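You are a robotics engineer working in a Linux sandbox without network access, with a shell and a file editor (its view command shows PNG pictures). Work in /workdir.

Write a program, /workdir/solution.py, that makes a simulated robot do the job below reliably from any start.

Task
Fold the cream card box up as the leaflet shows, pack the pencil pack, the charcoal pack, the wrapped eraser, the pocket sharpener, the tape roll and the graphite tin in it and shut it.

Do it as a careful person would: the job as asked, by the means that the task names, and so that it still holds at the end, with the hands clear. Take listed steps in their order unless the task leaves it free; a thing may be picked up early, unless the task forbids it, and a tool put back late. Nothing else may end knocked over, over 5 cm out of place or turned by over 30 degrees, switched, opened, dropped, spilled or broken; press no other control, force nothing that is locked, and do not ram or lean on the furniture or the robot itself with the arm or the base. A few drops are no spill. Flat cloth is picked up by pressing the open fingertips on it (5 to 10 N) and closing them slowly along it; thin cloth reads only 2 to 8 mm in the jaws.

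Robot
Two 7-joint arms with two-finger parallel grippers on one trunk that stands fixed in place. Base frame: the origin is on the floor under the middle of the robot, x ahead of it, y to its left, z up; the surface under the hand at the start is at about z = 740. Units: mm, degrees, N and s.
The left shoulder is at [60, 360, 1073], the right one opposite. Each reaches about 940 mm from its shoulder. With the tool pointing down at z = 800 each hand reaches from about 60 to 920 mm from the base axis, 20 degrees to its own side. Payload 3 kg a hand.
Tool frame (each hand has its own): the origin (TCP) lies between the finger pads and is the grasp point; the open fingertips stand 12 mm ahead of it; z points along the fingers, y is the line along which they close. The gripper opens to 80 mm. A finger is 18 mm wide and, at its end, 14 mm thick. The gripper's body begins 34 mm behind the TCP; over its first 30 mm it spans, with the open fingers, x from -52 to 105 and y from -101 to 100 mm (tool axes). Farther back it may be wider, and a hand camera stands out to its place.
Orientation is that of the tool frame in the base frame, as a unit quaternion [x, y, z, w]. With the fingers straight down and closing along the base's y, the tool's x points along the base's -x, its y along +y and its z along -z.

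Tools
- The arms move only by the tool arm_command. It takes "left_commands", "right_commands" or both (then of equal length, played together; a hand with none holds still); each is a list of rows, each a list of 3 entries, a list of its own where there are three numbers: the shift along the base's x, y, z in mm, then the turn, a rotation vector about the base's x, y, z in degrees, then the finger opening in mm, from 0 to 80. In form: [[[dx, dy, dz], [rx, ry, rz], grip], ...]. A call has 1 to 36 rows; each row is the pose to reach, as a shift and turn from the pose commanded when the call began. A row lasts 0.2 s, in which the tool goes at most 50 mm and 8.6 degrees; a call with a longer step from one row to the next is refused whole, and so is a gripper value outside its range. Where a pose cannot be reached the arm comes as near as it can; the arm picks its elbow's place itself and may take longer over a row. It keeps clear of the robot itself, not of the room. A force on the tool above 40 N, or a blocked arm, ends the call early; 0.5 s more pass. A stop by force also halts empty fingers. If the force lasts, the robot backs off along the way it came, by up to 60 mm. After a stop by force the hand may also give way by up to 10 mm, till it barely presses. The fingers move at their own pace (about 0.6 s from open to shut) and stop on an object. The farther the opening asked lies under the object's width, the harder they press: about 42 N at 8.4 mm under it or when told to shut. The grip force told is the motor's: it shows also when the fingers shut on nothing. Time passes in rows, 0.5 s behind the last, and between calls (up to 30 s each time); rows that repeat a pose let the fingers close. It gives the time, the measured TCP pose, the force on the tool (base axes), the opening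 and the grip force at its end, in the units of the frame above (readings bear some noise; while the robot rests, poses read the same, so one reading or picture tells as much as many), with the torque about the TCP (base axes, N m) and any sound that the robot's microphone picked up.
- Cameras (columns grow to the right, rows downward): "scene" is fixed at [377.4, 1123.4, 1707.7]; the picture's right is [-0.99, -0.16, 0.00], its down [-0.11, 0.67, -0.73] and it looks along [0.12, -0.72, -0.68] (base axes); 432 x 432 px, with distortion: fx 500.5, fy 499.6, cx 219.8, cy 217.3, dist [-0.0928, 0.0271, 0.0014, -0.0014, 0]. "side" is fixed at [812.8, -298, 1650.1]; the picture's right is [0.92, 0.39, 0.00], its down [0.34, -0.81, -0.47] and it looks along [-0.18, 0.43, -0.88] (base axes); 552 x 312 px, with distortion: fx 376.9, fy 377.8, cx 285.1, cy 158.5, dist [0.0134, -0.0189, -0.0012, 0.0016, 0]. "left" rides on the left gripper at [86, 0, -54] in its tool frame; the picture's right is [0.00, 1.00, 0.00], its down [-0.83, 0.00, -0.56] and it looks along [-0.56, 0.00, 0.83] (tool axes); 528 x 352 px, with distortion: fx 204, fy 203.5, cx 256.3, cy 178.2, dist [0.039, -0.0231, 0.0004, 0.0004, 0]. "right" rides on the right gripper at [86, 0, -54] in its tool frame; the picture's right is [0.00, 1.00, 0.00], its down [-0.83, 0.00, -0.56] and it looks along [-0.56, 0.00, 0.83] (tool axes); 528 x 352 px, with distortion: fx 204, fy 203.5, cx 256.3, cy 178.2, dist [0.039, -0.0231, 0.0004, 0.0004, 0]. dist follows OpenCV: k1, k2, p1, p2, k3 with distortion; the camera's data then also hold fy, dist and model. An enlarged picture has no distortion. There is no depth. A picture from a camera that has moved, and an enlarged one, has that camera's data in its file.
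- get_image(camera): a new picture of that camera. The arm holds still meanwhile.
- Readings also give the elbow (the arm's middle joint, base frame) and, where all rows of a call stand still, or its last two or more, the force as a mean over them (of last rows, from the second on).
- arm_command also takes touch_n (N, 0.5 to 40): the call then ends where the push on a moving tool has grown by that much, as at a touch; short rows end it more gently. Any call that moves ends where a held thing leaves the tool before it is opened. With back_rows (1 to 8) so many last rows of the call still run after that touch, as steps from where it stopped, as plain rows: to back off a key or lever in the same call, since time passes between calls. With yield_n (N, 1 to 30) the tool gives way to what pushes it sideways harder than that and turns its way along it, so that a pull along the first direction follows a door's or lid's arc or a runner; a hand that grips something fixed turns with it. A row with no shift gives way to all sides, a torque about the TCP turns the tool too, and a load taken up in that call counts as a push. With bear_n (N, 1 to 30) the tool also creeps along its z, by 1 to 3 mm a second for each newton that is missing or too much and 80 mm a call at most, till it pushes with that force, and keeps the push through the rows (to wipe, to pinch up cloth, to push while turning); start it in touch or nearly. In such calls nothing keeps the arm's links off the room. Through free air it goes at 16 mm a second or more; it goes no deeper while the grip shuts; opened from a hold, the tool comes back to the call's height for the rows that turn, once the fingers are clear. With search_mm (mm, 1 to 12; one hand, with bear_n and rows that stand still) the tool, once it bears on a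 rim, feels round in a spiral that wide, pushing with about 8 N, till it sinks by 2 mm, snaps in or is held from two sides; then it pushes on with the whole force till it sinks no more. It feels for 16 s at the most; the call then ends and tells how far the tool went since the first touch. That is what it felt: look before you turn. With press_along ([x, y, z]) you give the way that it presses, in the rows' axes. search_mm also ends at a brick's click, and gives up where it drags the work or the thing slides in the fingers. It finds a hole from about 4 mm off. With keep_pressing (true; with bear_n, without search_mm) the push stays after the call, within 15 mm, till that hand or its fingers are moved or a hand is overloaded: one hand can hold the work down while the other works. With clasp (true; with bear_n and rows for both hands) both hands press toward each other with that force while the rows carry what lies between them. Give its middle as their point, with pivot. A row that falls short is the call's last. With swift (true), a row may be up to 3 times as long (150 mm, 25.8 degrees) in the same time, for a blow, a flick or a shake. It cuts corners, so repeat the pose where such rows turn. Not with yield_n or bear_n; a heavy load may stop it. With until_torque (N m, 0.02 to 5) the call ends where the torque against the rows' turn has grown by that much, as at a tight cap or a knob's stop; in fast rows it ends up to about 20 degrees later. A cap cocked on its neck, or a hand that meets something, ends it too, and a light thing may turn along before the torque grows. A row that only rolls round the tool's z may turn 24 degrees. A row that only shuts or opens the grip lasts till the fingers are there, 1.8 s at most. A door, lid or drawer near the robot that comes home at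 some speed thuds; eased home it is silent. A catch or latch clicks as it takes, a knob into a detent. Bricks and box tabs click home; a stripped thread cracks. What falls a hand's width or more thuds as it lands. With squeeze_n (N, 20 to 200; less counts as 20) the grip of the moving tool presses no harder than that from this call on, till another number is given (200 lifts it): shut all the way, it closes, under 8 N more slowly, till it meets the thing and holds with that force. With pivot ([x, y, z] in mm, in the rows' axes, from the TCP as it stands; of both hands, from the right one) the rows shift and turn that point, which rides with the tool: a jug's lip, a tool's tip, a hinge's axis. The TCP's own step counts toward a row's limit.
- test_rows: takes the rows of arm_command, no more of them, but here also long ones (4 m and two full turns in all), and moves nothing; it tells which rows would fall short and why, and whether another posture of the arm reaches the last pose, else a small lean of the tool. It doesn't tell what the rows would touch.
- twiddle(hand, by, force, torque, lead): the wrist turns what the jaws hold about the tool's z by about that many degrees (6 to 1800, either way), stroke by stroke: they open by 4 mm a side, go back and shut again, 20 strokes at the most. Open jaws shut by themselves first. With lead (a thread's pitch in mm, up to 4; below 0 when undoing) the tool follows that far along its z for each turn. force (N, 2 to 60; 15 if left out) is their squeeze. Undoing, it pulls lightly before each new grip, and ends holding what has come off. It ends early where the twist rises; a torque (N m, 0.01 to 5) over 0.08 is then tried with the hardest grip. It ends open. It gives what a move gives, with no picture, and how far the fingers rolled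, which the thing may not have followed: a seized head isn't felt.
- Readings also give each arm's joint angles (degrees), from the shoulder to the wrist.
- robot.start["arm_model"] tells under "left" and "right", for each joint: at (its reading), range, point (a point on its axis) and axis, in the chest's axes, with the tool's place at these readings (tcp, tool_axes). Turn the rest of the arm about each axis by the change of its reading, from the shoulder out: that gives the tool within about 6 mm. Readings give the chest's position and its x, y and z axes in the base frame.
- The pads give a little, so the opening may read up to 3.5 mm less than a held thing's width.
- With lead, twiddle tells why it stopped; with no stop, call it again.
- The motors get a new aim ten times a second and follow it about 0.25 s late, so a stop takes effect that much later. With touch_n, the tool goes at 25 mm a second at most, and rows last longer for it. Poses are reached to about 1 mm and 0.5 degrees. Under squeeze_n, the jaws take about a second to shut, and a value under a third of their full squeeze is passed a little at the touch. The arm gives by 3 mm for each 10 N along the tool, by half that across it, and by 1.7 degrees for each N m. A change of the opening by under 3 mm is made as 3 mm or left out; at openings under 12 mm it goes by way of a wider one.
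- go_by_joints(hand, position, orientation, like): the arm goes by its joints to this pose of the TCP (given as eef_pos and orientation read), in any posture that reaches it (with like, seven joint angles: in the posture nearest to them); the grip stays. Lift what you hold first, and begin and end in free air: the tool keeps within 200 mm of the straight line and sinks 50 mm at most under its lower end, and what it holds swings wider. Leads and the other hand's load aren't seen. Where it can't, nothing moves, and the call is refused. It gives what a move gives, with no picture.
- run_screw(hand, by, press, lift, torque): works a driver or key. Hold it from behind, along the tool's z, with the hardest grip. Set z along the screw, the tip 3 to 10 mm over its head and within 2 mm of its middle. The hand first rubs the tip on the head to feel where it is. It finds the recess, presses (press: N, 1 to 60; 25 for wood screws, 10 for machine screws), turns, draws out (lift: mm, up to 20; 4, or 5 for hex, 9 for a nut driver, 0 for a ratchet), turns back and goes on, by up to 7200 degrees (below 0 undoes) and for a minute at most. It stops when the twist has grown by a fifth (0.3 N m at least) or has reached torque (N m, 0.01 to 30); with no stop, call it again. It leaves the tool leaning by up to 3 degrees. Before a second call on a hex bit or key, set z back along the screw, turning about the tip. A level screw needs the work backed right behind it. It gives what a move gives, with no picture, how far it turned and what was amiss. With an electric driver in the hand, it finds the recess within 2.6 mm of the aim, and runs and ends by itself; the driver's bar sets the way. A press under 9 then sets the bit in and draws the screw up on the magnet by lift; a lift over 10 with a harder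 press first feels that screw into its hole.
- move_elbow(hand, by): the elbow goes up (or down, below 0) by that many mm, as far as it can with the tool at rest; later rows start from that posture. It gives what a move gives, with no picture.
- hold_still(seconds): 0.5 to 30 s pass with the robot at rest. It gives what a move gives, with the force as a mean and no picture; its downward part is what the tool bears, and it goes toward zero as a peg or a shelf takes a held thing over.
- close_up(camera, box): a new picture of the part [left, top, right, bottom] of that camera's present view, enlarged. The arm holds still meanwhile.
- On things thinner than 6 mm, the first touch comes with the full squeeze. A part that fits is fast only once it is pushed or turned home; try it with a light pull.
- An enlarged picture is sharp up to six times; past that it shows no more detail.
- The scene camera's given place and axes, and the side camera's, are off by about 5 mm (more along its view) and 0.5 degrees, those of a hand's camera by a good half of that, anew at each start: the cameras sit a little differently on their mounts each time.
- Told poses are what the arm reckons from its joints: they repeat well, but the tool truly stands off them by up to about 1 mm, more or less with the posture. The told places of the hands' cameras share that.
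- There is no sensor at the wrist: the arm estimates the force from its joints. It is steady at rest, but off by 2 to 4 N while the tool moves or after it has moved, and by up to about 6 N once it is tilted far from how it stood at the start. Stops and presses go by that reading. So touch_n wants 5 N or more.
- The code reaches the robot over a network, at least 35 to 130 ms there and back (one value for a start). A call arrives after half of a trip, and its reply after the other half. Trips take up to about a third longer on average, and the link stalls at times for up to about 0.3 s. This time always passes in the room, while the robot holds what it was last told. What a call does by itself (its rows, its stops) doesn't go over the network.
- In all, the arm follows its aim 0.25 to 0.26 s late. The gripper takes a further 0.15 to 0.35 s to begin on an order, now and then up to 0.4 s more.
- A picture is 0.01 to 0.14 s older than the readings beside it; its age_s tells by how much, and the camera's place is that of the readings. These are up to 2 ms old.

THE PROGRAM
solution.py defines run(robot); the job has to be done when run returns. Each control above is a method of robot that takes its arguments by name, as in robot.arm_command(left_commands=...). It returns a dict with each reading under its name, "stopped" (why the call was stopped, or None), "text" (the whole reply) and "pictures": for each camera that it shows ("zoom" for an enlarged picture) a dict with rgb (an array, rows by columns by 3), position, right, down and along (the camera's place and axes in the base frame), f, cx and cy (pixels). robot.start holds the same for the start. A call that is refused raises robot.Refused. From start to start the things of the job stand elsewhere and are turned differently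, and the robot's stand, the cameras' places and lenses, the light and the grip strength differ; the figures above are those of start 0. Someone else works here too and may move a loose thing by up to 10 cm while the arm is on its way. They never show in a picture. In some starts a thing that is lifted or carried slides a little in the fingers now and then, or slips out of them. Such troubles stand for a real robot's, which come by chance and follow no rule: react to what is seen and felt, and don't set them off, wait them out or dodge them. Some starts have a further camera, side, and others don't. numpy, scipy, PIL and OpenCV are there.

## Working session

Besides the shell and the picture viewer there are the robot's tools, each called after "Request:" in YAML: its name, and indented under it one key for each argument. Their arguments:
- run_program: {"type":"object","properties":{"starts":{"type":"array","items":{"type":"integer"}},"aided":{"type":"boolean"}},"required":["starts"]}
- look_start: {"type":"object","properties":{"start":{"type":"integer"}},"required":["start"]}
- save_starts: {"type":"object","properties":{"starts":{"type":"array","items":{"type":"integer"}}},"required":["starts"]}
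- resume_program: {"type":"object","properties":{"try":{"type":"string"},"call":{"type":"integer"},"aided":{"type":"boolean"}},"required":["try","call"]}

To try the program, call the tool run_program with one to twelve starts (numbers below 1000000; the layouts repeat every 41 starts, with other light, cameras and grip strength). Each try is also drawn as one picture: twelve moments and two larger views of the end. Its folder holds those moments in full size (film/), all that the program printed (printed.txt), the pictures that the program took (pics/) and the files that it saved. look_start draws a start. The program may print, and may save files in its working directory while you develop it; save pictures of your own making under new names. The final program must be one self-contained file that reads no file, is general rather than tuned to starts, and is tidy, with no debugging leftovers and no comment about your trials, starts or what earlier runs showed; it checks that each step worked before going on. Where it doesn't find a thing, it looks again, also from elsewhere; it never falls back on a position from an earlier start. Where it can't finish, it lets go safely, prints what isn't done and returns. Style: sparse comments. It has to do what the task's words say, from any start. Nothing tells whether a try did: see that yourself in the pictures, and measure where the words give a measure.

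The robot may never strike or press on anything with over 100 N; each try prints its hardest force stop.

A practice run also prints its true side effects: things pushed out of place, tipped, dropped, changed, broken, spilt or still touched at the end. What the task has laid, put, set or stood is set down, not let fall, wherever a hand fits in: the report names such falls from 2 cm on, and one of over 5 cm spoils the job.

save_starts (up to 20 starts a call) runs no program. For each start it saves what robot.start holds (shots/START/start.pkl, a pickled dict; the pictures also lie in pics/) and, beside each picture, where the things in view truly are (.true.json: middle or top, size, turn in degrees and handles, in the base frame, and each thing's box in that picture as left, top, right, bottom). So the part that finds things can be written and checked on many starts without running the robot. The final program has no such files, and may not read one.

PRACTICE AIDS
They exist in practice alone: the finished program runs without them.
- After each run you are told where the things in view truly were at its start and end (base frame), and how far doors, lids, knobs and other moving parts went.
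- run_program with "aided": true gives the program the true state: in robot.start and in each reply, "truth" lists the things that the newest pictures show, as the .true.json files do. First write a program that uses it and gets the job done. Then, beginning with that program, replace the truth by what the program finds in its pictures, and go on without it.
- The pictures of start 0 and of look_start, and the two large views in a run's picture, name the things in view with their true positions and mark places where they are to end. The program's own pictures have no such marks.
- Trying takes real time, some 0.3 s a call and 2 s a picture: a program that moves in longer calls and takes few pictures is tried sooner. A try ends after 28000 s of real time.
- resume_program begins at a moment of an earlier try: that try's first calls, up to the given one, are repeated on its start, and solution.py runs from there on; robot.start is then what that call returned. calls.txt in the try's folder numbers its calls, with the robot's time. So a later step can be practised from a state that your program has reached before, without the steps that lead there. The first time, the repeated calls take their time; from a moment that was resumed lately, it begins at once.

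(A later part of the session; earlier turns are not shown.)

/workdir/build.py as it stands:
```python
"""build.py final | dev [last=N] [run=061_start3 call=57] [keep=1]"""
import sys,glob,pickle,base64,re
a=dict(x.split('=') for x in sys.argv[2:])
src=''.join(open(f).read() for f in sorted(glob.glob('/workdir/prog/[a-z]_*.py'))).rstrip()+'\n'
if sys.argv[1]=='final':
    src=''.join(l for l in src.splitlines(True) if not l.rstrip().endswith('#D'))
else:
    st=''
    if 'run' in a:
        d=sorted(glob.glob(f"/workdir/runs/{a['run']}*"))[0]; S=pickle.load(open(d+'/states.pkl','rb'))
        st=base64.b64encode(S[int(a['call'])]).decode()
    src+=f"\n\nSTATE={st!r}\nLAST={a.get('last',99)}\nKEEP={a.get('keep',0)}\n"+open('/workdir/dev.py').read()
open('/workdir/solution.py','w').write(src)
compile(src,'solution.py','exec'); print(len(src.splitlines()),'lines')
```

```bash
cd /workdir/prog && cat e_paths.py f_job.py
```

```text
# ---------------------------------------------------------------- hand paths, in the box frame

SIDE_REST, EAR_REST, WING_REST = (86, 100), (76, 102), (84, 115)
GRIP_DEPTH = 6
EARS = [(-1, 1), (1, 1), (-1, -1), (1, -1)]

# Fingertip tracks that follow a panel's face as it folds: (distance from the middle, height[, opening]).
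SIDE_PUSH = [(166, 4), (152.7, 4), (150.9, 8.4), (148.4, 12.8), (145.5, 17), (142.5, 20.8), (139, 24.1),
             (134.9, 26.3), (130.6, 28), (125.9, 29), (116.9, 29), (110.3, 29), (103.8, 29), (97.3, 32.5),
             (92.6, 30.4), (88.3, 27.6), (85.4, 25.2)]
SIDE_CREASE = [(83.7, 23.6), (81.2, 20.7), (79.3, 18.1), (78, 16), (77.4, 14.8), (77.4, 14.8)]
FRONT_RAISE = [(219, 18), (205.7, 28), (201.8, 37.1), (195.9, 45.7), (189.1, 53.6), (182.3, 60.8), (174.1, 67.2),
               (165.2, 72.8), (155.9, 77.4), (146.1, 81), (136, 83.7), (125.7, 85.3), (115.3, 85.8), (104.9, 85.3)]
FRONT_ROLL = [(99.9, 84.2, 42), (94.2, 81.8, 42), (88.7, 78.3, 42), (83.9, 73.9, 42), (79.8, 68.7, 42),
              (71.7, 64.7, 42), (63.8, 58.5, 42), (56.9, 50, 42), (56.3, 42.7, 42), (56.9, 35.6, 42),
              (58.7, 29.3, 42), (61.3, 24, 40), (63.3, 19.4, 35), (65.6, 15.7, 29), (68.4, 12.9, 23), (70.5, 11, 16)]
LID_PUSH = [(254, 90), (224.1, 99.9), (201.6, 123.5), (177.3, 141.3), (145.2, 155.7), (113.3, 161.9), (96.1, 129.2),
            (82.6, 105.1), (72.6, 91.7), (62.2, 93.8), (50.1, 98.4), (40.3, 97.2), (33.7, 91), (28.3, 83.7), (25, 77.2)]


class Edge:
    """A flat panel's free edge, which the rubber pad of an open finger lifts by friction."""

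    def __init__(self, hinge, outward, length, yaw):
        self.hinge, self.outward, self.length = vec(*hinge, 0), vec(*outward, 0), length
        self.tilt = turn(np.cross((0, 0, 2.5), self.outward))
        self.rotation = self.tilt @ tool(yaw)

    def pad(self, radius, z, rotation=None):
        point = self.hinge + self.outward * radius + (0, 0, z) - self.tilt @ self.outward * 40
        return point, self.rotation if rotation is None else rotation, 80

    def path(self):
        return [self.pad(self.length + 8, 2), self.pad(self.length / 2, self.length)]


def side_edge(m):
    return Edge((m * 101.5, 0), (m, 0), 47, 270)


FRONT_EDGE = Edge((0, -76.5), (0, -1), 98, 0)


def side_paths(m, worker, other_up):
    out = 90 - 90 * m
    push = [(vec(m * x, 0, z), tool(out, 20), 0) for x, z in [(175, 75)] + SIDE_PUSH + SIDE_CREASE]
    holds = [[(vec(-55 * m, y, CARD), tool(180 - out, lean) @ rx(roll), 0 if roll else 60)]
             for lean in ((10, 15) if other_up else (10, 22)) for y, roll in ((0, 0), (0, 22), (0, -22))]
    return {worker: [a + b for a in either_way(side_edge(m).path()) for b in either_way(push)], OTHER[worker]: holds}


def side_grip(m):
    return vec(m * 101.5, 0, 27.8), tool(270), 44


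def carried(grip, box, route):
    """The poses of a hand that takes the box through these places."""
    return [(box.local(there.world(grip[0])), box.axes.T @ there.axes @ grip[1], grip[2])
            for there in [box] + [box.at(place) for place in route]]


def ear_pose(m, e, angle, opening):
    return vec(m * (101.5 - 46 * sin(angle)), e * (73.2 + 46 * cos(angle)), 27.8), tool(e * (m * angle - 90)), opening


def ear_paths(m, e):
    worker = 'left' if e > 0 else 'right'
    return {worker: either_way([ear_pose(m, e, a, 40) for a in (-30, 15, 60, 105, 155)]),
            OTHER[worker]: either_way([(vec(35 * m, -150 if e > 0 else 200, CARD), tool(180), 80)])}


def front_paths():
    roll = [(vec(30, -y, z), tool(0), g) for y, z, g in [(*p, 42) for p in [(219, 110)] + FRONT_RAISE] + FRONT_ROLL]
    return {'right': [FRONT_EDGE.path() + roll], 'left': [[(vec(-46, 85, 5.5), rx(3) @ tool(180, 5), 80)]]}


def carry_height(pose):
    return shifted(pose, z=64 + GRIP_DEPTH - pose[0][2])


def carry_paths(grasp, good):
    """From over a thing to its spot in the box, the least turn first."""
    end = good.spot + (0, 0, CARD + GRIP_DEPTH), tool(good.grip), 0
    paths = [[shifted(a, z=30), carry_height(a), carry_height(b), b]
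             for a in [grasp] + flipped([grasp]) for b in [end] + flipped([end])]
    return {'right': sorted(paths, key=lambda path: -np.trace(path[0][1].T @ path[-1][1]))}


def front_grip(opening, tilt=0):
    """Astride the rolled front wall; tilt rocks the box about its front edge."""
    edge = vec(0, -77.8, 0)
    return edge + rx(tilt) @ (0, 4.5, 25), rx(tilt) @ tool(0), opening


def scoop(angle):
    """Shut fingers under the flat lid, which with the back wall stands at this angle."""
    rotation = tool(270, -45)
    return vec(0, 76.5 + 229 * cos(angle), 229 * sin(angle)) + rotation @ (-9, 0, 15), rotation, 0


def lid_paths():
    return {'right': either_way([front_grip(30)]),
            'left': [[shifted(scoop(7), y=25)] + [scoop(a) for a in range(9, 98, 8)]]}


def flap_pose(folds, opening, distance=8):
    return on_panel(folds, 'flap', vec(0, 266.8 + distance, MID), rx(-90) @ tool(0), opening)


def flap_crease(folds):
    """The folds on the way round the flap's crease, with the lid lowered so that the wrist keeps in reach."""
    back, flap = folds['back wall'], folds.get('flap', 0)
    return [{**folds, 'back wall': back + (24 - back) * min(1, 2 * u), 'flap': flap + (100 - flap) * u}
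            for u in np.linspace(0, 1, 17)[1:]]


def flap_paths(folds):
    path = [flap_pose(folds, 60, 70), flap_pose(folds, 60)] + [flap_pose(f, 0) for f in flap_crease(folds)]
    return {'right': either_way([front_grip(30)]), 'left': either_way(path)}


def wing_pose(folds, m, angle, opening, radius=19, lift=0):
    name = SIDE[m] + ' wing'
    z, x = vec(-m * cos(15), -sin(15), 0), vec(m * sin(15), -cos(15), 0)
    return on_panel({**folds, name: angle}, name, vec(m * (96.8 + radius), 234, MID + lift),
                    np.c_[x, np.cross(z, x), z], opening)


def wing_paths(folds):
    """One wing after the other, while the other hand holds the lid."""
    paths = {}
    for hand, m in zip(HANDS, (-1, 1)):
        fold = [wing_pose(folds, m, a, 0) for a in (12, 45, 80, 108, 60, 30)] + [wing_pose(folds, m, 0, 46, -28)]
        paths[hand] = [[wing_pose(folds, m, 20, 70, 90)] + fold[:1] * (7 if m < 0 else 0) + fold]
    return paths


def fingertip(y, z, lean=50):
    """The upper corner of the open fingertips at (y, z), the hand in front of the box."""
    rotation = tool(90, -lean)
    return vec(0, y, z) - rotation @ (9, 0, 0), rotation, 50


def claw(angle, y=0, z=0):
    """One finger behind the back wall, the other on the lid, which is shut by this angle."""
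    lean = np.degrees(np.arccos((1.3 * cos(angle) - 6.9 * sin(angle) - 1.3) / 70)) - angle
    return vec(0, 77.8 + y - 35 * cos(lean), 41.5 + z + 35 * sin(lean)), rx(-lean) @ tool(0), 70


def push_paths():
    return {'left': [[(vec(0, y, z), tool(270, -65), 0) for y, z in LID_PUSH]],
            'right': [[fingertip(-93, 46, 62), fingertip(-78.3, 46, 62)]]}


def tuck_paths():
    return {'left': either_way([claw(50, 70, 60), claw(50), claw(67), claw(90)]),
            'right': [[fingertip(-110, 90), fingertip(-90, 93), fingertip(-56, 84), fingertip(-57, 66)]]}


# ---------------------------------------------------------------- looking and getting about

PARKS = {'left': ((420, 540, 1040), 130), 'right': ((430, -330, 1050), 230)}


def places(yaws):
    """Places for the box at these turns, the handiest first."""
    spots = corners((440, 480, 520, 560, 600), (120, 160, 200, 240, 280, 320, 360), yaws)
    return sorted(spots, key=lambda p: norm(p - (520, 190, yaws[0])))


LID_LEFT, LID_AWAY = places((-15, 0, -28)), places((-90, -75, -105))


class Cell(Rig):
    """The robot with what it knows of the table."""

    def __init__(self, robot):
        super().__init__(robot)
        self.woods, self.places, self.surround = {}, {}, None

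    def from_base(self, point, rotation, opening=80):
        return self.box.local(point), self.box.axes.T @ rotation, opening

    def views(self, poses):
        self.move(poses, speed=45, wait=1)
        return [self.view(hand) for hand in poses]

    def survey(self):
        """Find everything, and trim the hands' cameras on the flat blank."""
        views = []
        for lean in (0, -30):
            views += self.views({hand: self.from_base((560, y, 1070), tool(180, lean))
                                 for hand, y in zip(HANDS, (280, -170))})
        self.woods = {view.hand: wood_tint(view) for view in views[:2]}
        self.box = search_box(Box((550, 120, 0)), views, 264, np.arange(-180, 180, 5.))
        x, y, _ = self.box.world((0, 50, 0))
        for yaw, lean in ((35, -35), (-70, -10)):
            views += self.views({hand: self.from_base((min(x, 600), y + 170 * k, 940), tool(180 + k * yaw, lean))
                                 for hand, k in zip(HANDS, (1, -1))})
        self.box = refine(self.box, views, trims=self.trims)
        log('calibrated', belief(), support(self.box, views), truth())  #D
        if not borne_out(self.box, views):
            raise Trouble('the box was not found')
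        views += self.views({'right': self.from_base((500, -260, 1000), tool(180))})
        self.places = {}
        for good in GOODS[2:] + GOODS[:2]:
            near = np.median(list(self.places.values()) or [(520, -230)], 0)[:2]
            if not self.spot(good, views, near):
                raise Trouble(f'the {good.name} was not found')
        scene = View(self.robot.start['pictures']['scene'])
        self.surround = Surround(views, scene, self.woods, self.box, [self.places[good] for good in GOODS])
        log('surround', self.surround.tray.place, self.surround.half, self.surround.edge, DEV['T'].get('goods tray', {}).get('centre'))  #D

    def shift_box(self, box):
        """Take a new place for the box; what lies in it goes along."""
        for good, place in self.places.items():
            local = self.box.local(place[:3])
            if (abs(local[:2]) < (101, 76)).all():
                self.places[good] = vec(*box.world(local), place[3] + box.place[2] - self.box.place[2])
        self.box = box

    def look(self, *names):
        """Bring the box's place and these folds up to date. Returns how far the box has moved."""
        before, views = self.box, [self.view(hand) for hand in HANDS if self.tip(hand)[2] > 50]
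        box = fit(before, views, names)
        if not borne_out(box, views, .55):
            moved = fit(search_box(before, views, 120, np.arange(-40, 41, 5.)), views, names)
            box = moved if merit(moved, views) > merit(box, views) + 10 else box
        log('  look', belief(box), np.array(support(box, views)), *[np.array(support(box, views, [n])) for n in names], '|', truth(box))  #D
        if not borne_out(box, views):
            raise Trouble('the box was lost from view')
        self.shift_box(box)
        return norm(before.at(box.place).rim() - before.rim()).max()

    def look_over(self):
        """Find the box and all its folds afresh, from both sides."""
        self.go({hand: self.parked(hand) for hand in HANDS})
        views = [self.view(hand) for hand in HANDS]
        x, y, _ = self.box.place
        for k, hand in zip((1, -1), HANDS):
            self.move({hand: self.from_base((min(x, 560), y + 190 * k, 1020), tool(180 - 55 * k))})
            views.append(self.view(hand))
        box = max((fit(box, views, self.box.folds) for box in
                   (self.box, search_box(self.box, views, 180, np.arange(-90, 91, 5.)))), key=lambda b: merit(b, views))
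        log('  over', belief(box), np.array(support(box, views)), '|', truth(box))  #D
        if not borne_out(box, views):
            raise Trouble('the box was not found')
        self.shift_box(box)

    def floor(self, good, point):
        """The height at which a thing would lie at this point."""
        x, y, _ = self.box.local(point)
        if abs(x) < 101 and -76 < y < 305:
            under = [other.size[2] for other, place in self.places.items()
                     if other is not good and good.spot[2] and other.apart(place, point) < 0]
            return TABLE + CARD + max(under, default=0)
        return TABLE + (5 if self.surround is None or self.surround.off_tray(point) < 0 else 0)

    def spot(self, good, views, near):
        """Note where the pictures show a thing; False if they don't."""
        found = [(match - norm(place[:2] - near) / 1500, place) for view in views
                 for match, place in find_good(good, view, self.woods[view.hand], lambda p: self.floor(good, p))
                 if match > .6 and not any(other is not good and other.apart(there, place) < 0 and abs(place[2] - there[2]) < 5
                                           for other, there in self.places.items())]
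        if found:
            self.places[good] = max(found, key=lambda f: f[0])[1]
            log('  spot', good.name, self.places[good], f'{max(f[0] for f in found):.2f}', true_good(good, self.places[good]))  #D
        return bool(found)

    def parked(self, hand):
        point, yaw = PARKS[hand]
        pose = self.from_base(point, tool(yaw))
        return pose, self.arms[hand].posture(*self.box.tcp(pose), 15)

    def rise(self, hands=HANDS):
        low = {hand: goal for hand in hands for goal in [above(self.box, self.pose(hand))]
               if goal[0][2] > self.pose(hand)[0][2] + 5}
        if low:
            self.move(low, speed=30)

    def go(self, goals):
        """Swing the hands to {hand: (pose, joints)}, in an order in which nothing meets."""
        def room(order):
            joints, least = {hand: self.joints(hand) for hand in HANDS}, 25
            for hand, (_, goal) in order:
                other = self.arms[OTHER[hand]].balls(joints[OTHER[hand]], gripper=True)
                for u in np.linspace(.1, 1, 10):
                    balls = self.arms[hand].balls(joints[hand] + u * (goal - joints[hand]), gripper=True)
                    apart = np.minimum(self.surround.off_tall(balls[:, :3]), balls[:, 2] - top) - balls[:, 3]
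                    least = min(least, gap(balls, other), apart.min())
                joints[hand] = goal
            return least - 2 * len(order)

        goals = {hand: goal for hand, goal in goals.items() if abs(goal[1] - self.joints(hand)).max() > 2}
        self.rise(goals)
        top, parks = self.box.top(), [(hand, self.parked(hand)) for hand in goals]
        order = max((aside + order for order in itertools.permutations(goals.items()) for count in range(3)
                     for aside in itertools.permutations(parks, count)), key=room)
        log('  go', [h for h, _ in order], f'{room(order) + 2 * len(order):.0f}')  #D
        for hand, (pose, joints) in order:
            self.swing(hand, pose, joints)

    def best_plan(self, options, box):
        """The best of several {hand: paths}; a hand without paths is parked."""
        def idle(choices):
            for hand in set(HANDS) - set(choices):
                return self.arms[hand].balls(self.parked(hand)[1])
        return max((plan(self.arms, box, self.surround, choices, idle(choices)) for choices in options),
                   key=lambda p: p[0])

    def stage(self, *options):
        """Bring the hands over the start of their paths and see that the box is still there."""
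        margin, ways = self.best_plan(options, self.box)
        log('  stage', f'{margin:.0f}', *[w.joints.round() for w in ways.values()])  #D
        if margin <= 0:
            raise Trouble('the arms have no room')
        self.go({hand: (ways[hand].start, ways[hand].joints) if hand in ways else self.parked(hand) for hand in HANDS})
        self.move({hand: way.start for hand, way in ways.items()}, wait=1)
        if self.look() > 20:
            raise Trouble('the box has been moved')
        return {hand: way.path for hand, way in ways.items()}

    def lower(self, poses, **options):
        """Go down to these poses, slowly near the table."""
        self.move({hand: shifted(pose, z=max(0, 55 - pose[0][2])) for hand, pose in poses.items()}, speed=25)
        return self.move(poses, **{'speed': 9, 'wait': 2, **options})

    def press(self, hand, pose, force, bias=(0, 0)):
        """Hold the card down with the fingertips, pushing along it by bias."""
        pose = shifted(pose, z=TABLE + CARD - hand_points(self.box, pose)[:, 2].min())
        self.lower({hand: shifted(pose, z=10)})
        idle, aim = self.force(hand), shifted(pose, z=-force / 3.6)
        for _ in range(4):
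            self.move({hand: aim}, speed=4, wait=2)
            error = self.force(hand) - idle + (*bias, -force)
            if abs(error).max() < 3 or self.tip(hand)[2] < -3:
                break
            aim = shifted(aim, *error / (4, 4, 2.5))
        st('press')  #D
        box = self.box
        if abs(error[2]) > 8 or self.look() > 9:
            raise Trouble('the box was not held down in its place')
        self.box = box

    def room_for(self, box):
        """How well clear of other things and of the table's edge the box would lie."""
        rim, base = box.rim(), box.world(corners((-101, 101), (-76, 76), [0]))
        return min(self.surround.clearance(rim), base[:, 0].min() - self.surround.edge + 15, rim[:, 0].min() - 200)

    def settle(self, phases, spots):
        """Slide the box to a spot with room for the next phase, and for as many later ones as can be."""
        def merit(place):
            box, margins = self.box.at(place), []
            least = self.room_for(box) - 5
            for options in phases:
                if least > 0:
                    least = min(least, self.best_plan(options, box)[0])
                margins.append(np.clip(least, 0, 5))
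            return 10 * margins[0] + sum(margins), margins

        for _ in range(3):
            (best, margins), target = merit(self.box.place), None
            if margins[0] >= 3:
                return
            for place in spots:
                found, margins = merit(place)
                if found > best + 5 * (target is None):
                    best, target = found, place
                if margins[-1] == 5:
                    break
            log('  settle', f'{best:.1f}', target)  #D
            if target is None:
                return
            self.slide(target)

    def routes(self, target):
        """Rows of places from the box's present one to the target, the clearest first."""
        start, spin = self.box.place, wrap(target[2] - self.box.place[2])
        rated, now = [], min(self.room_for(self.box), 25)
        for spin in [spin] + [spin - 360 * np.sign(spin)] * (abs(spin) > 110):
            end = vec(*target[:2], start[2] + spin)
            for via in [(start + end) / 2, *corners((450, 520, 590), (120, 220, 320, 420), np.linspace(start[2], end[2], 3))]:
                route = [a + (b - a) * u for a, b in ((start, via), (via, end))
                         for count in [int(norm((b - a) * (1, 1, 4)) / 24) + 1] for u in np.arange(1, count + 1) / count]
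                rated.append((min(now, *(self.room_for(self.box.at(p)) for p in route[::2])) - len(route) / 8, route))
        rated.sort(key=lambda r: -r[0])
        log('  routes', [(round(r[0]), len(r[1])) for r in rated[:3]], f'now {now:.0f}')  #D
        return [route for _, route in rated[:6]]

    def slide(self, target):
        """Take the box by a standing wall and slide it over the table."""
        if self.box.folds.get('front wall', 0) > 80:
            grips = [front_grip(30)]
        else:
            grips = [side_grip(m) for m in SIDE if self.box.folds.get(SIDE[m] + ' side', 0) > 75]
        best = -np.inf, None
        for route in self.routes(target):
            paths = [path for grip in grips for path in either_way(carried(grip, self.box, route))]
            options = [{hand: paths} for hand in HANDS]
            best = max(best, (self.best_plan(options, self.box)[0], options), key=lambda b: b[0])
            if best[0] > 5:
                break
        (hand, path), = self.stage(*best[1]).items()
        self.lower({hand: path[0]}, speed=14)
        self.pinch({hand: 0}, 1, 14)
        self.move({hand: [opened(pose, 0) for pose in path]}, speed=22, spin=6, wait=1)
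        self.shift_box(self.box.at(target))
        st('slid')  #D
        self.grip({hand: 30})
        self.rise()
        self.look()

    def pinch(self, openings, least, most, **options):
        self.grip(openings, wait=4, **options)
        if not all(least < self.width(hand) < most for hand in openings):
            raise Trouble('the fingers missed the card')

    def let_go(self):
        """Open the fingers where they hold something and draw the hands back along them."""
        holding = [hand for hand in HANDS if self.width(hand) > self.pose(hand)[2] + 1]
        if holding:
            self.grip({hand: min(80, max(30, self.width(hand) + 8)) for hand in holding}, squeeze_n=200)
        for hand in sorted(HANDS, key=lambda h: -self.tip(h)[2]):
            pose = self.pose(hand)
            if above(self.box, pose)[0][2] > pose[0][2] + 5:
                self.move({hand: shifted(pose, *pose[1] @ (0, 0, -70))}, speed=10, may_stop=True)
        self.rise()
```

```bash
cd /workdir/prog && cat g_steps.py; echo ------; cat dev.py; echo ------; cat build.py
```

```text
# ---------------------------------------------------------------- the job

class Job(Cell):
    def fold(self, name):
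        return self.box.folds.get(name, 0)

    def expect(self, folds):
        self.box = self.box.folded(folds)

    def verify(self, limits):
        """Look at these folds and see that they lie within their (least, most)."""
        self.look(*limits)
        for name, (least, most) in limits.items():
            if not least <= self.fold(name) <= most:
                raise Trouble(f'the {name} stands at {self.fold(name):.0f} degrees')

    def lift(self, hand, edge, rotation, preloads, top, kept):
        """Bend a flat panel up with a finger's pad; True if the pad kept more than that force on it."""
        def pad(radius, z):
            return edge.pad(radius, z, rotation)

        length = edge.length
        for preload in preloads:
            self.lower({hand: pad(length + 8, 12)})
            idle = self.force(hand)
            self.move({hand: [pad(length + 6, 2), pad(length + 3, -1)]}, speed=4, wait=2)
            radius = length - preload / 3.2
            for _ in range(3):
                self.move({hand: pad(radius, -1)}, speed=2, wait=2)
                push = (self.force(hand) - idle) @ edge.outward
                if push > preload - 1.5:
                    break
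                radius -= (preload - push) / 2.5
            st('pre')  #D
            self.move({hand: [pad((radius - k / 7) * cos(top * k / 10), (radius + 1) * sin(top * k / 10) - 1)
                              for k in range(1, 11)]}, speed=4, wait=8)
            st('lifted')  #D
            held = (self.force(hand) - idle) @ edge.outward > kept
            height = length * sin(top)
            self.move({hand: [pad(length * cos(top / 2) + 2, height * .75), pad(length + 8, height * .7),
                              pad(length + 10, height + 30)]}, speed=10)
            if held:
                return
        raise Trouble('the pad slipped off the edge')

    def side_options(self, m):
        return [side_paths(m, worker, self.fold(SIDE[-m] + ' side') > 45) for worker in HANDS]

    def side_to_do(self):
        """The side to fold next: one that is begun, else the one with more room."""
        return max((m for m in SIDE if self.fold(SIDE[m] + ' side') < SIDE_REST[0]),
                   key=lambda m: (self.fold(SIDE[m] + ' side') > 10, self.best_plan(self.side_options(m), self.box)[0]),
                   default=None)

    def fold_side(self, count):
        if sum(self.fold(name + ' side') >= SIDE_REST[0] for name in SIDE.values()) >= count:
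            return
        m = self.side_to_do()
        name = SIDE[m] + ' side'
        if count > 1:
            self.settle([self.side_options(m)], LID_AWAY)
        paths = self.stage(*self.side_options(m))
        holder, worker = sorted(paths, key=lambda hand: len(paths[hand]))
        (_, pad_rotation, _), _, over, *push = paths[worker]
        push, crease = push[:len(SIDE_PUSH)], push[len(SIDE_PUSH):]
        self.press(holder, paths[holder][0], 30, (7 * m, 0))
        if self.fold(name) < 14:
            self.expect({name: 20})
            self.lift(worker, side_edge(m), pad_rotation, (15, 17, 19), 46, 5)
        self.move({worker: [over, shifted(push[0], 4 * m, 0, 28)]})
        self.move({worker: push[0]}, speed=8, wait=1)
        self.move({worker: push}, speed=5, wait=1)
        st('over')  #D
        for pose in crease:
            self.move({worker: shifted(pose, *self.pose(worker)[0] - self.tip(worker))}, speed=3, wait=1)
            if norm(self.force(worker)) > 30:
                break
        self.expect({name: 90, SIDE[m] + ' front ear': -33, SIDE[m] + ' back ear': -33})
        self.move({worker: self.pose(worker)}, wait=20)
        st('held')  #D
        self.move({worker: push[:9:-1] + [shifted(push[9], 14 * m, 0, 40)]}, speed=8)
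        self.rise()
        self.verify({name: SIDE_REST, SIDE[m] + ' front ear': (-70, 20), SIDE[m] + ' back ear': (-70, 20)})

    def wall_phases(self, ears):
        return [[ear_paths(*ear)] for ear in ears] + [[front_paths()]]

    def fold_ear(self, m, e):
        name = f'{SIDE[m]} {END[e]} ear'
        if EAR_REST[0] <= self.fold(name) <= EAR_REST[1]:
            return
        self.settle(self.wall_phases(EARS[EARS.index((m, e)):]), LID_LEFT)
        paths = self.stage(ear_paths(m, e))
        holder, worker = sorted(paths, key=lambda hand: len(paths[hand]))
        at = as_chosen(partial(ear_pose, m, e), ear_pose(m, e, -30, 40), paths[worker][0])
        self.press(holder, paths[holder][0], 22)
        angle = max(self.fold(name), -35)
        self.move({worker: shifted(at(angle, 40), z=60)})
        self.move({worker: at(angle, 40)}, speed=14)
        self.pinch({worker: 0}, 0.5, 8)
        self.expect({name: 86})
        self.move({worker: [at(a, 0) for a in np.linspace(angle, 152, 24)[1:]]}, spin=8.5, wait=15)
        st('ear')  #D
        self.move({worker: [at(a, 0) for a in (135, 120, 105, 88)]}, spin=8.5, wait=1)
        self.grip({worker: 30})
        self.rise()
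        self.verify({name: EAR_REST})

    def roll_front(self):
        self.settle(self.wall_phases([]), LID_LEFT)
        paths = self.stage(front_paths())
        over, *track = paths['right'][2:]
        self.press('left', paths['left'][0], 28, (0, -6))
        if self.fold('front wall') < 16:
            self.expect({'front wall': 22, 'wall top': 4})
            self.lift('right', FRONT_EDGE, FRONT_EDGE.rotation, (12, 12, 13, 14), 60, 2.5)
        self.move({'right': over}, speed=25)
        self.lower({'right': track[0]}, wait=0)
        self.move({'right': track[:len(FRONT_RAISE)]}, speed=8)
        self.expect({'front wall': 52, 'wall top': 56, 'inner wall': 40})
        self.move({'right': track[len(FRONT_RAISE):]}, speed=5, wait=3)
        st('rolled')  #D
        astride = opened(shifted(track[-1], y=-2), 0)
        self.move({'right': astride, 'left': shifted(self.pose('left'), z=4)}, speed=3, wait=5)
        st('shut')  #D
        for z in (3, 6, 9, 12):
            if self.width('right') > 11:
                self.move({'right': shifted(astride, z=z)}, speed=3, wait=3, may_stop=True)
                st(f'z{z}')  #D
        if not 6 < self.width('right') <= 11:
            raise Trouble('the inner wall did not go home')
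        self.expect({'front wall': 90, 'wall top': 80, 'inner wall': 100})
        self.move({'left': shifted(self.pose('left'), z=12)}, speed=4)
        self.move({'left': shifted(self.pose('left'), 0, 100, 100)})
        astride, clicks = (self.tip('right'), astride[1], 0), 0
        self.move({'right': astride}, wait=6, squeeze_n=20)
        for depth in (3, 6, 9, 12, 15, 17):
            self.move({'right': shifted(astride, z=-depth)}, speed=2, wait=3)
            st(f'd{depth}')  #D
            clicks += self.last['text'].count('click')
            if clicks > 1 or self.force('right')[2] > 31:
                break
        self.move({'right': shifted(astride, z=-3)}, speed=3, wait=1)
        self.grip({'right': 30}, squeeze_n=200)
        self.rise()
        self.verify({'front wall': (84, 96)})
        if not clicks:
            raise Trouble('the tabs did not click')

    def find(self, good):
        """Look for a thing where it was last seen, then all over the table."""
        near = self.places[good][:2]
        lookouts = [(*near, 960), (*self.box.place[:2], 980), (520, -60, 1070), (480, -380, 1070), (700, -200, 1040)]
        for x, y, z in lookouts:
            pose = self.from_base((min(x + 20, 700), min(y, 200), z), tool(180))
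            self.go({'left': self.parked('left'), 'right': (pose, self.arms['right'].posture(*self.box.tcp(pose), 15))})
            if self.spot(good, [self.view(hand) for hand in HANDS], near):
                return
        raise Trouble(f'the {good.name} was not found')

    def packed(self, good):
        points = self.box.local(good.points(self.places[good]))
        return (abs(points[:, :2] - (0, 1.7)) < (92, 62)).all()

    def grasp(self, good):
        """The pose astride a thing that leaves the fingers most room."""
        place = self.places[good]

        def room(pose):
            fingers = self.box.world(corners((-9, 0, 9), np.outer((-1, 1), pose[2] / 2 + vec(0, 14.3)).ravel(), [0])
                                     @ pose[1].T + pose[0])
            return min(other.apart(there, fingers).min() for other, there in self.places.items()
                       if other is not good and there[2] + other.size[2] > place[2] + 3)

        yaws = self.surround.tray.place[2] + vec(90, 0, 45, 135) if good.round else [place[3] + good.grip]
        return max((self.from_base(place[:3] + (0, 0, GRIP_DEPTH), tool(yaw), good.width + spare)
                    for spare in (17, 12, 7) for yaw in yaws), key=lambda pose: min(room(pose), 3))

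    def pack(self, good):
        if self.packed(good):
            return
        self.settle([[carry_paths(self.grasp(other), other)] for other in GOODS[GOODS.index(good):]], LID_LEFT)
        planned, *_, over, end = self.stage(carry_paths(self.grasp(good), good))['right']
        if not self.spot(good, [self.view('right')], self.places[good][:2]):
            self.find(good)
            raise Trouble(f'the {good.name} has been moved')
        pick = min(either_way([self.grasp(good)]), key=lambda path: norm(path[0][1] - planned[1]).sum())[0]
        if norm(pick[0][:2] - planned[0][:2]) > 20 or norm(rotvec(pick[1] @ planned[1].T)) > 25:
            raise Trouble(f'the {good.name} has been moved')
        self.move({'right': shifted(pick, z=50)}, wait=1)
        self.move({'right': pick}, speed=5, wait=1, touch_n=7)
        if self.tip('right')[2] > pick[0][2] + 4:
            raise Trouble(f'the fingers landed on something by the {good.name}')
        self.grip({'right': 0}, wait=6, squeeze_n=20)
        st('gripped')  #D
        if self.width('right') < 12:
            raise Trouble(f'the fingers missed the {good.name}')
        if not self.move({'right': [opened(carry_height(pick), 0), over]}, speed=28, wait=1, may_stop=True) \
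                or self.width('right') < 12:
            raise Trouble(f'the {good.name} slipped out')
        st('over')  #D
        self.move({'right': shifted(end, z=-1.5)}, speed=5, wait=1, touch_n=7)
        st('down')  #D
        self.places[good] = vec(*self.box.world(good.spot + (0, 0, CARD)), self.box.place[2])
        self.grip({'right': self.width('right') + 8}, squeeze_n=200)
        self.rise()
        self.look()
        if not self.spot(good, [self.view('right')], self.places[good][:2]):
            self.find(good)
        if not self.packed(good):
            raise Trouble(f'the {good.name} is not in the box')

    def lid_phases(self):
        return [[lid_paths()], [flap_paths({'back wall': 39, **self.box.folds})]]

    def raise_lid(self):
        if self.fold('back wall') > 30:
            return
        self.settle(self.lid_phases(), LID_LEFT)
        paths = self.stage(lid_paths())
        grip = as_chosen(front_grip, front_grip(30), paths['right'][0])
        self.lower({hand: path[0] for hand, path in paths.items()})
        self.pinch({'right': 0}, 6, 14)
        self.move({'right': grip(0, 9)}, spin=2, wait=2)
        self.move({'left': [scoop(7), scoop(12), scoop(20)]}, speed=8, wait=1)
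        self.move({'right': grip(0)}, spin=2, wait=1)
        self.expect({'back wall': 39, 'lid': 1})
        self.move({'left': [scoop(a) for a in range(25, 98, 8)]}, speed=15, wait=15)
        st('lid up')  #D
        self.move({'left': [scoop(a) for a in range(89, 32, -8)] + [shifted(scoop(33), 0, 70, 10)]}, speed=20)
        self.grip({'right': 30})
        self.rise()
        self.verify({'back wall': (30, 60), 'lid': (-10, 20)})

    def crease_flap(self):
        if self.fold('flap') > 46:
            return
        self.settle(self.lid_phases()[1:], LID_LEFT)
        planned = flap_pose(self.box.folds, 60, 70)
        paths = self.stage(flap_paths(self.box.folds))
        folds, at = self.box.folds, as_chosen(flap_pose, planned, paths['left'][0])
        self.lower({'right': paths['right'][0], 'left': at(folds, 60, 70)}, speed=14)
        self.pinch({'right': 0}, 6, 14)
        self.move({'left': at(folds, 60)}, speed=15)
        self.pinch({'left': 0}, .5, 8)
        self.expect({'flap': 56})
        self.move({'left': [at(f, 0) for f in flap_crease(folds)]}, speed=15, spin=7, wait=15)
        st('flap')  #D
        self.move({'left': [at({**folds, 'back wall': 24 + (folds['back wall'] - 24) * u, 'flap': 100 - 41 * u}, 0)
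                            for u in np.linspace(0, 1, 8)[1:]]}, speed=15, spin=7, wait=1)
        self.grip({'left': 50, 'right': 30})
        self.move({'left': at(self.box.folds, 50, 80)}, speed=20)
        self.rise()
        self.verify({'back wall': (25, 60), 'flap': (46, 80)})

    def flatten_wing(self, hand, at):
        """Come at a half folded wing with open fingers and squeeze it toward the lid."""
        self.move({hand: [at(30, 46, 60), at(0, 46, 40, 4)]}, speed=15)
        self.move({hand: at(0, 46, -12, 4)}, speed=5, wait=1)
        self.move({hand: at(0, 26, -12, 11)}, speed=3, wait=3, may_stop=True)
        self.move({hand: at(0, 26, -28, 11)}, speed=4, wait=1)
        self.grip({hand: 14})
        self.move({hand: at(0, 14, -28, 4)}, speed=3, wait=8, may_stop=True)
        st('flat')  #D

    def fold_wings(self):
        names = {hand: f'{hand} wing' for hand in HANDS}
        if all(self.fold(name) >= WING_REST[0] for name in names.values()):
            return
        self.settle([[wing_paths(self.box.folds)]], LID_AWAY)
        self.stage(wing_paths(self.box.folds))
        at = {hand: partial(wing_pose, self.box.folds, m) for m, hand in SIDE.items()}
        flat = {hand: max(12, self.fold(names[hand])) for hand in ('right', 'left') if self.fold(names[hand]) < 48}
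        self.move({hand: at[hand](20, 70, 90) for hand in HANDS}, speed=25)
        if flat:
            self.move({hand: at[hand](angle, 70) for hand, angle in flat.items()}, speed=15)
            self.pinch({hand: 0 for hand in flat}, .5, 8)
        for hand in sorted(('right', 'left'), key=lambda h: h in flat):
            self.expect({names[hand]: 60})
            if hand in flat:
                self.move({hand: [at[hand](a, 0) for a in np.linspace(flat[hand], 108, 13)[1:]]}, spin=8.5, wait=8)
                st('wing')  #D
                self.move({hand: [at[hand](a, 0) for a in range(100, 59, -8)]}, spin=8.5, wait=1)
                self.grip({hand: 46})
                self.move({hand: at[hand](60, 46, 60)}, speed=15)
            self.flatten_wing(hand, at[hand])
            self.expect({names[hand]: 95})
        self.grip({hand: 30 for hand in HANDS})
        self.move({hand: [at[hand](0, 30, -15, 10), at[hand](0, 30, 45, 10)] for hand in HANDS}, speed=8)
        self.move({hand: at[hand](20, 70, 90) for hand in HANDS}, speed=20, wait=1)
        self.verify({name: WING_REST for name in names.values()})

    def bend_lid(self):
        """Push the lid over once, so that its crease keeps enough of a bend for the fingers to span it."""
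        if self.fold('lid') > 24:
            return
        self.settle([[push_paths()], [tuck_paths()]], LID_LEFT)
        paths = self.stage(push_paths())
        push = paths['left']
        self.lower({hand: path[0] for hand, path in paths.items()}, speed=14)
        self.move({'left': push[1], 'right': paths['right'][1]}, speed=8, wait=1)
        self.expect({'back wall': 59, 'lid': 34})
        self.move({'left': push[2:-3]}, speed=10)
        self.move({'left': push[-3:]}, speed=4, wait=8)
        st('pushed')  #D
        self.move({'left': [shifted(push[-1], 0, 30, 12), shifted(push[-1], 0, 80, 40), shifted(push[-1], 0, 130, 50)]},
                  speed=12)
        self.move({'right': paths['right'][0]}, speed=12)
        self.rise()
        self.verify({'back wall': (45, 80), 'lid': (24, 60)})

    def shut(self):
        self.settle([[tuck_paths()]], LID_LEFT)
        paths = self.stage(tuck_paths())
        at = as_chosen(claw, claw(50), paths['left'][0])
        self.move({hand: path[0] for hand, path in paths.items()}, speed=20)
        self.move({'left': [at(50, 40, 15), at(50, 15), at(50)]}, speed=8, wait=1)
        st('c50')  #D
        self.move({'left': [at(a, -1) for a in (56, 62, 67)]}, speed=4, spin=3, wait=2)
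        st('c67')  #D
        self.move({'right': fingertip(-90, 93)}, speed=10)
        self.move({'right': [fingertip(*p) for p in ((-83, 92), (-74, 88), (-65, 85), (-56, 84))]}, speed=2.5, wait=2)
        st('tucked')  #D
        self.move({'left': [at(73, -1), at(79, -1)], 'right': [fingertip(-57, 75), fingertip(-57, 66)]},
                  speed=2.5, spin=1.5, wait=2)
        st('d79')  #D
        self.move({'right': fingertip(-90, 70)}, speed=5)
        self.move({'left': [at(85, -1), at(92, -1)]}, speed=3, spin=2, wait=4)
        st('c92')  #D
        self.expect({'back wall': 88, 'lid': 92, 'flap': 88})
        self.move({'left': [at(90, 10, 10), at(90, 90, 100)], 'right': [fingertip(-110, 75), fingertip(-150, 110)]},
                  speed=15, wait=10)
        self.verify({'back wall': (80, 96), 'lid': (84, 102)})

    def steps(self):
        return [('find the box and the goods', self.survey),
                *[(f'fold side {count}', partial(self.fold_side, count)) for count in (1, 2)],
                *[(f'fold the {SIDE[m]} {END[e]} ear', partial(self.fold_ear, m, e)) for m, e in EARS],
                ('roll the front wall over', self.roll_front),
                *[(f'pack the {good.name}', partial(self.pack, good)) for good in GOODS],
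                ('raise the lid', self.raise_lid), ('fold the flap', self.crease_flap),
                ('fold the wings', self.fold_wings), ('bend the lid', self.bend_lid), ('shut the lid', self.shut)]

    def persist(self, step, tries=4):
        for attempt in range(tries):
            try:
                if attempt and self.surround:
                    self.let_go()
                    self.look_over()
                return step()
            except Trouble as trouble:
                log('!! TROUBLE', trouble); st()  #D
                if attempt == tries - 1:
                    raise
------
------
cat: dev.py: No such file or directory
cat: build.py: No such file or directory
```

```bash
cd /workdir && ls; cat dev.py; echo ------; cat build.py; ls prog
```

```text
arm.py
build.py
dev.py
exp
geo.py
last.sh
lib0.py
mk.py
mont.py
off.py
ot.py
packopt.py
pics
prog
runs
shots
solution.py
start0
t2_.py
t3_.py
t_.py
tools_summ.py
topv.py
vt.py


# ================================================================ development harness
import pickle, base64, json, time, zlib, traceback
np.set_printoptions(precision=1, suppress=True, linewidth=220)
LOG = open('log.txt', 'w')
REP = open('replies.txt', 'w')
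SHORT = {'right side': 'Rs', 'left side': 'Ls', 'right front ear': 'RF', 'left front ear': 'LF', 'right back ear': 'RB',
         'left back ear': 'LB', 'front wall': 'fw', 'wall top': 'wt', 'inner wall': 'iw', 'back wall': 'bw', 'lid': 'lid',
         'left lid wing': 'Lw', 'right lid wing': 'Rw', 'lid flap': 'flap', 'left wing': 'Lw', 'right wing': 'Rw', 'flap': 'flap',
         'left tab': 'Lt', 'right tab': 'Rt'}
DEV = dict(n=0, T={}, fresh=[], views=[], states={}, t=0, job=None, t0=time.time())


def log(*a):
    print(f"{DEV['n']:3d} {DEV['t']:5.0f}", *a, file=LOG, flush=True)


def note(r):
    print(json.dumps({'n': DEV['n'], **{k: v for k, v in r.items() if k not in ('pictures', 'arm_model')}}, default=str), file=REP, flush=True)
    DEV['t'] = r.get('time_s', DEV['t'])
    DEV['fresh'] = r.get('truth') or []
    DEV['T'].update({t['name']: t for t in DEV['fresh']})


class Proxy:
    def __init__(self, robot):
        self._r, self.start, self.Refused = robot, dict(robot.start), robot.Refused
        note(robot.start)

    def __getattr__(self, name):
        def call(**k):
            r = getattr(self._r, name)(**k)
            DEV['n'] += 1
            note(r)
            extra = [l for l in r['text'].split('\n') if l and not l.startswith(('time_s', 'left_', 'right_', 'chest', 'left joints', 'right joints', 'stops so far'))]
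            if extra and name != 'get_image':
                log('   >>', name, ' | '.join(extra)[:300])
            DEV['picture'] = r.get('pictures')
            return r
        return call


def true_good(good, place):
    t = DEV['T'].get(good.name)
    return '' if not t else f"err {place[:3] - vec(*t['centre'][:2], t['foot_top_z'][0])} {wrap(place[3] - t['yaw'], 180):.0f} tilt {t['tilt']}"


def truth(box=None):
    box, t = box or DEV['job'].box, DEV['T'].get('cream card box')
    if not t:
        return ''
    c = box.local(vec(*t['centre']))
    return (f"box{c[:2]}{wrap(t['yaw'] - box.place[2]):.1f}/{t['tilt']} "
            + ' '.join(f"{k}={v:.0f}" for k, v in sorted((SHORT[x['name'][15:]], x['now']) for x in DEV['fresh'] if abs(x.get('now', 0)) > 1)))


def st(tag=''):
    j = DEV['job']
    log(f"{tag:9s} L{j.tip('left')}{j.force('left')}{j.width('left'):.0f} R{j.tip('right')}{j.force('right')}{j.width('right'):.0f}", truth())


def belief(b=None):
    b = b or DEV['job'].box
    return f"{b.place} " + ' '.join(f'{k}={v:.0f}' for k, v in sorted((SHORT[k], v) for k, v in b.folds.items() if abs(v) > .3))


_view = Rig.view


def _dev_view(self, hand):
    v = _view(self, hand)
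    position, r = self.tcp(hand)
    p = dict(DEV['picture'][hand])
    p['rgb'] = cv2.imencode('.png', p['rgb'])[1].tobytes() if KEEP else None
    DEV['views'].append(dict(n=DEV['n'], picture=p, hand=hand, tip=position + r @ TIP, rotation=r, opening=self.width(hand),
                             trim=self.trims[hand].copy(), place=self.box.place, folds=dict(self.box.folds), truth=dict(DEV['T']),
                             tcp={h: self.tcp(h) for h in HANDS}))
    return v


Rig.view = _dev_view


def checkpoint(job, index):
    DEV['states'][DEV['n']] = zlib.compress(pickle.dumps((index, DEV['n'], DEV['T'], {k: freeze(v) for k, v in job.__dict__.items() if k != 'robot'})))
    pickle.dump(DEV['states'], open('states.pkl', 'wb'))
    pickle.dump(DEV['views'], open('views.pkl', 'wb'))


def freeze(v):
    if isinstance(v, Good):
        return ('GOOD', v.name)
    if type(v).__module__ == Box.__module__ and hasattr(v, '__dict__'):
        return ('OBJ', type(v).__name__, freeze(v.__dict__))
    if type(v) is dict:
        return {freeze(k): freeze(x) for k, x in v.items() if k not in ('pictures', 'arm_model')}
    if type(v) is list:
        return [freeze(x) for x in v]
    return v


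def thaw(v):
    if type(v) is tuple and len(v) == 2 and isinstance(v[0], str) and v[0] == 'GOOD':
        return next(g for g in GOODS if g.name == v[1])
    if type(v) is tuple and len(v) == 3 and isinstance(v[0], str) and v[0] == 'OBJ':
        o = object.__new__(globals()[v[1]])
        o.__dict__.update(thaw(v[2]))
        return o
    if type(v) is dict:
        return {thaw(k): thaw(x) for k, x in v.items()}
    if type(v) is list:
        return [thaw(x) for x in v]
    return v


def run(robot):
    robot, first = Proxy(robot), 0
    if STATE:
        first, DEV['n'], DEV['T'], state = pickle.loads(zlib.decompress(base64.b64decode(STATE)))
        job = object.__new__(Job)
        job.__dict__.update(thaw(state), robot=robot)
    else:
        job = Job(robot)
    DEV['job'] = job
    try:
        for index, (what, step) in enumerate(job.steps()):
            if index < first or index >= LAST:
                continue
            checkpoint(job, index)
            log('=====', index, what, f"(real {time.time() - DEV['t0']:.0f} cpu {time.process_time():.0f})")
            job.persist(step)
        checkpoint(job, index + 1)
        log('===== END', belief(), '|', truth(), f"(real {time.time() - DEV['t0']:.0f})")
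    except Trouble as trouble:
        log('GAVE UP', trouble)
        print('not done:', what, trouble)
    except Exception:
        log(traceback.format_exc())
        print('CRASH', traceback.format_exc()[-300:])
    pickle.dump(DEV['views'], open('views.pkl', 'wb'))
------
"""build.py final | dev [last=N] [run=061_start3 call=57] [keep=1]"""
import sys,glob,pickle,base64,re
a=dict(x.split('=') for x in sys.argv[2:])
src=''.join(open(f).read() for f in sorted(glob.glob('/workdir/prog/[a-z]_*.py'))).rstrip()+'\n'
if sys.argv[1]=='final':
    src=''.join(l for l in src.splitlines(True) if not l.rstrip().endswith('#D'))
else:
    st=''
    if 'run' in a:
        d=sorted(glob.glob(f"/workdir/runs/{a['run']}*"))[0]; S=pickle.load(open(d+'/states.pkl','rb'))
        st=base64.b64encode(S[int(a['call'])]).decode()
    src+=f"\n\nSTATE={st!r}\nLAST={a.get('last',99)}\nKEEP={a.get('keep',0)}\n"+open('/workdir/dev.py').read()
open('/workdir/solution.py','w').write(src)
compile(src,'solution.py','exec'); print(len(src.splitlines()),'lines')
a_geo.py
b_see.py
c_find.py
d_arm.py
e_paths.py
f_job.py
g_steps.py
```

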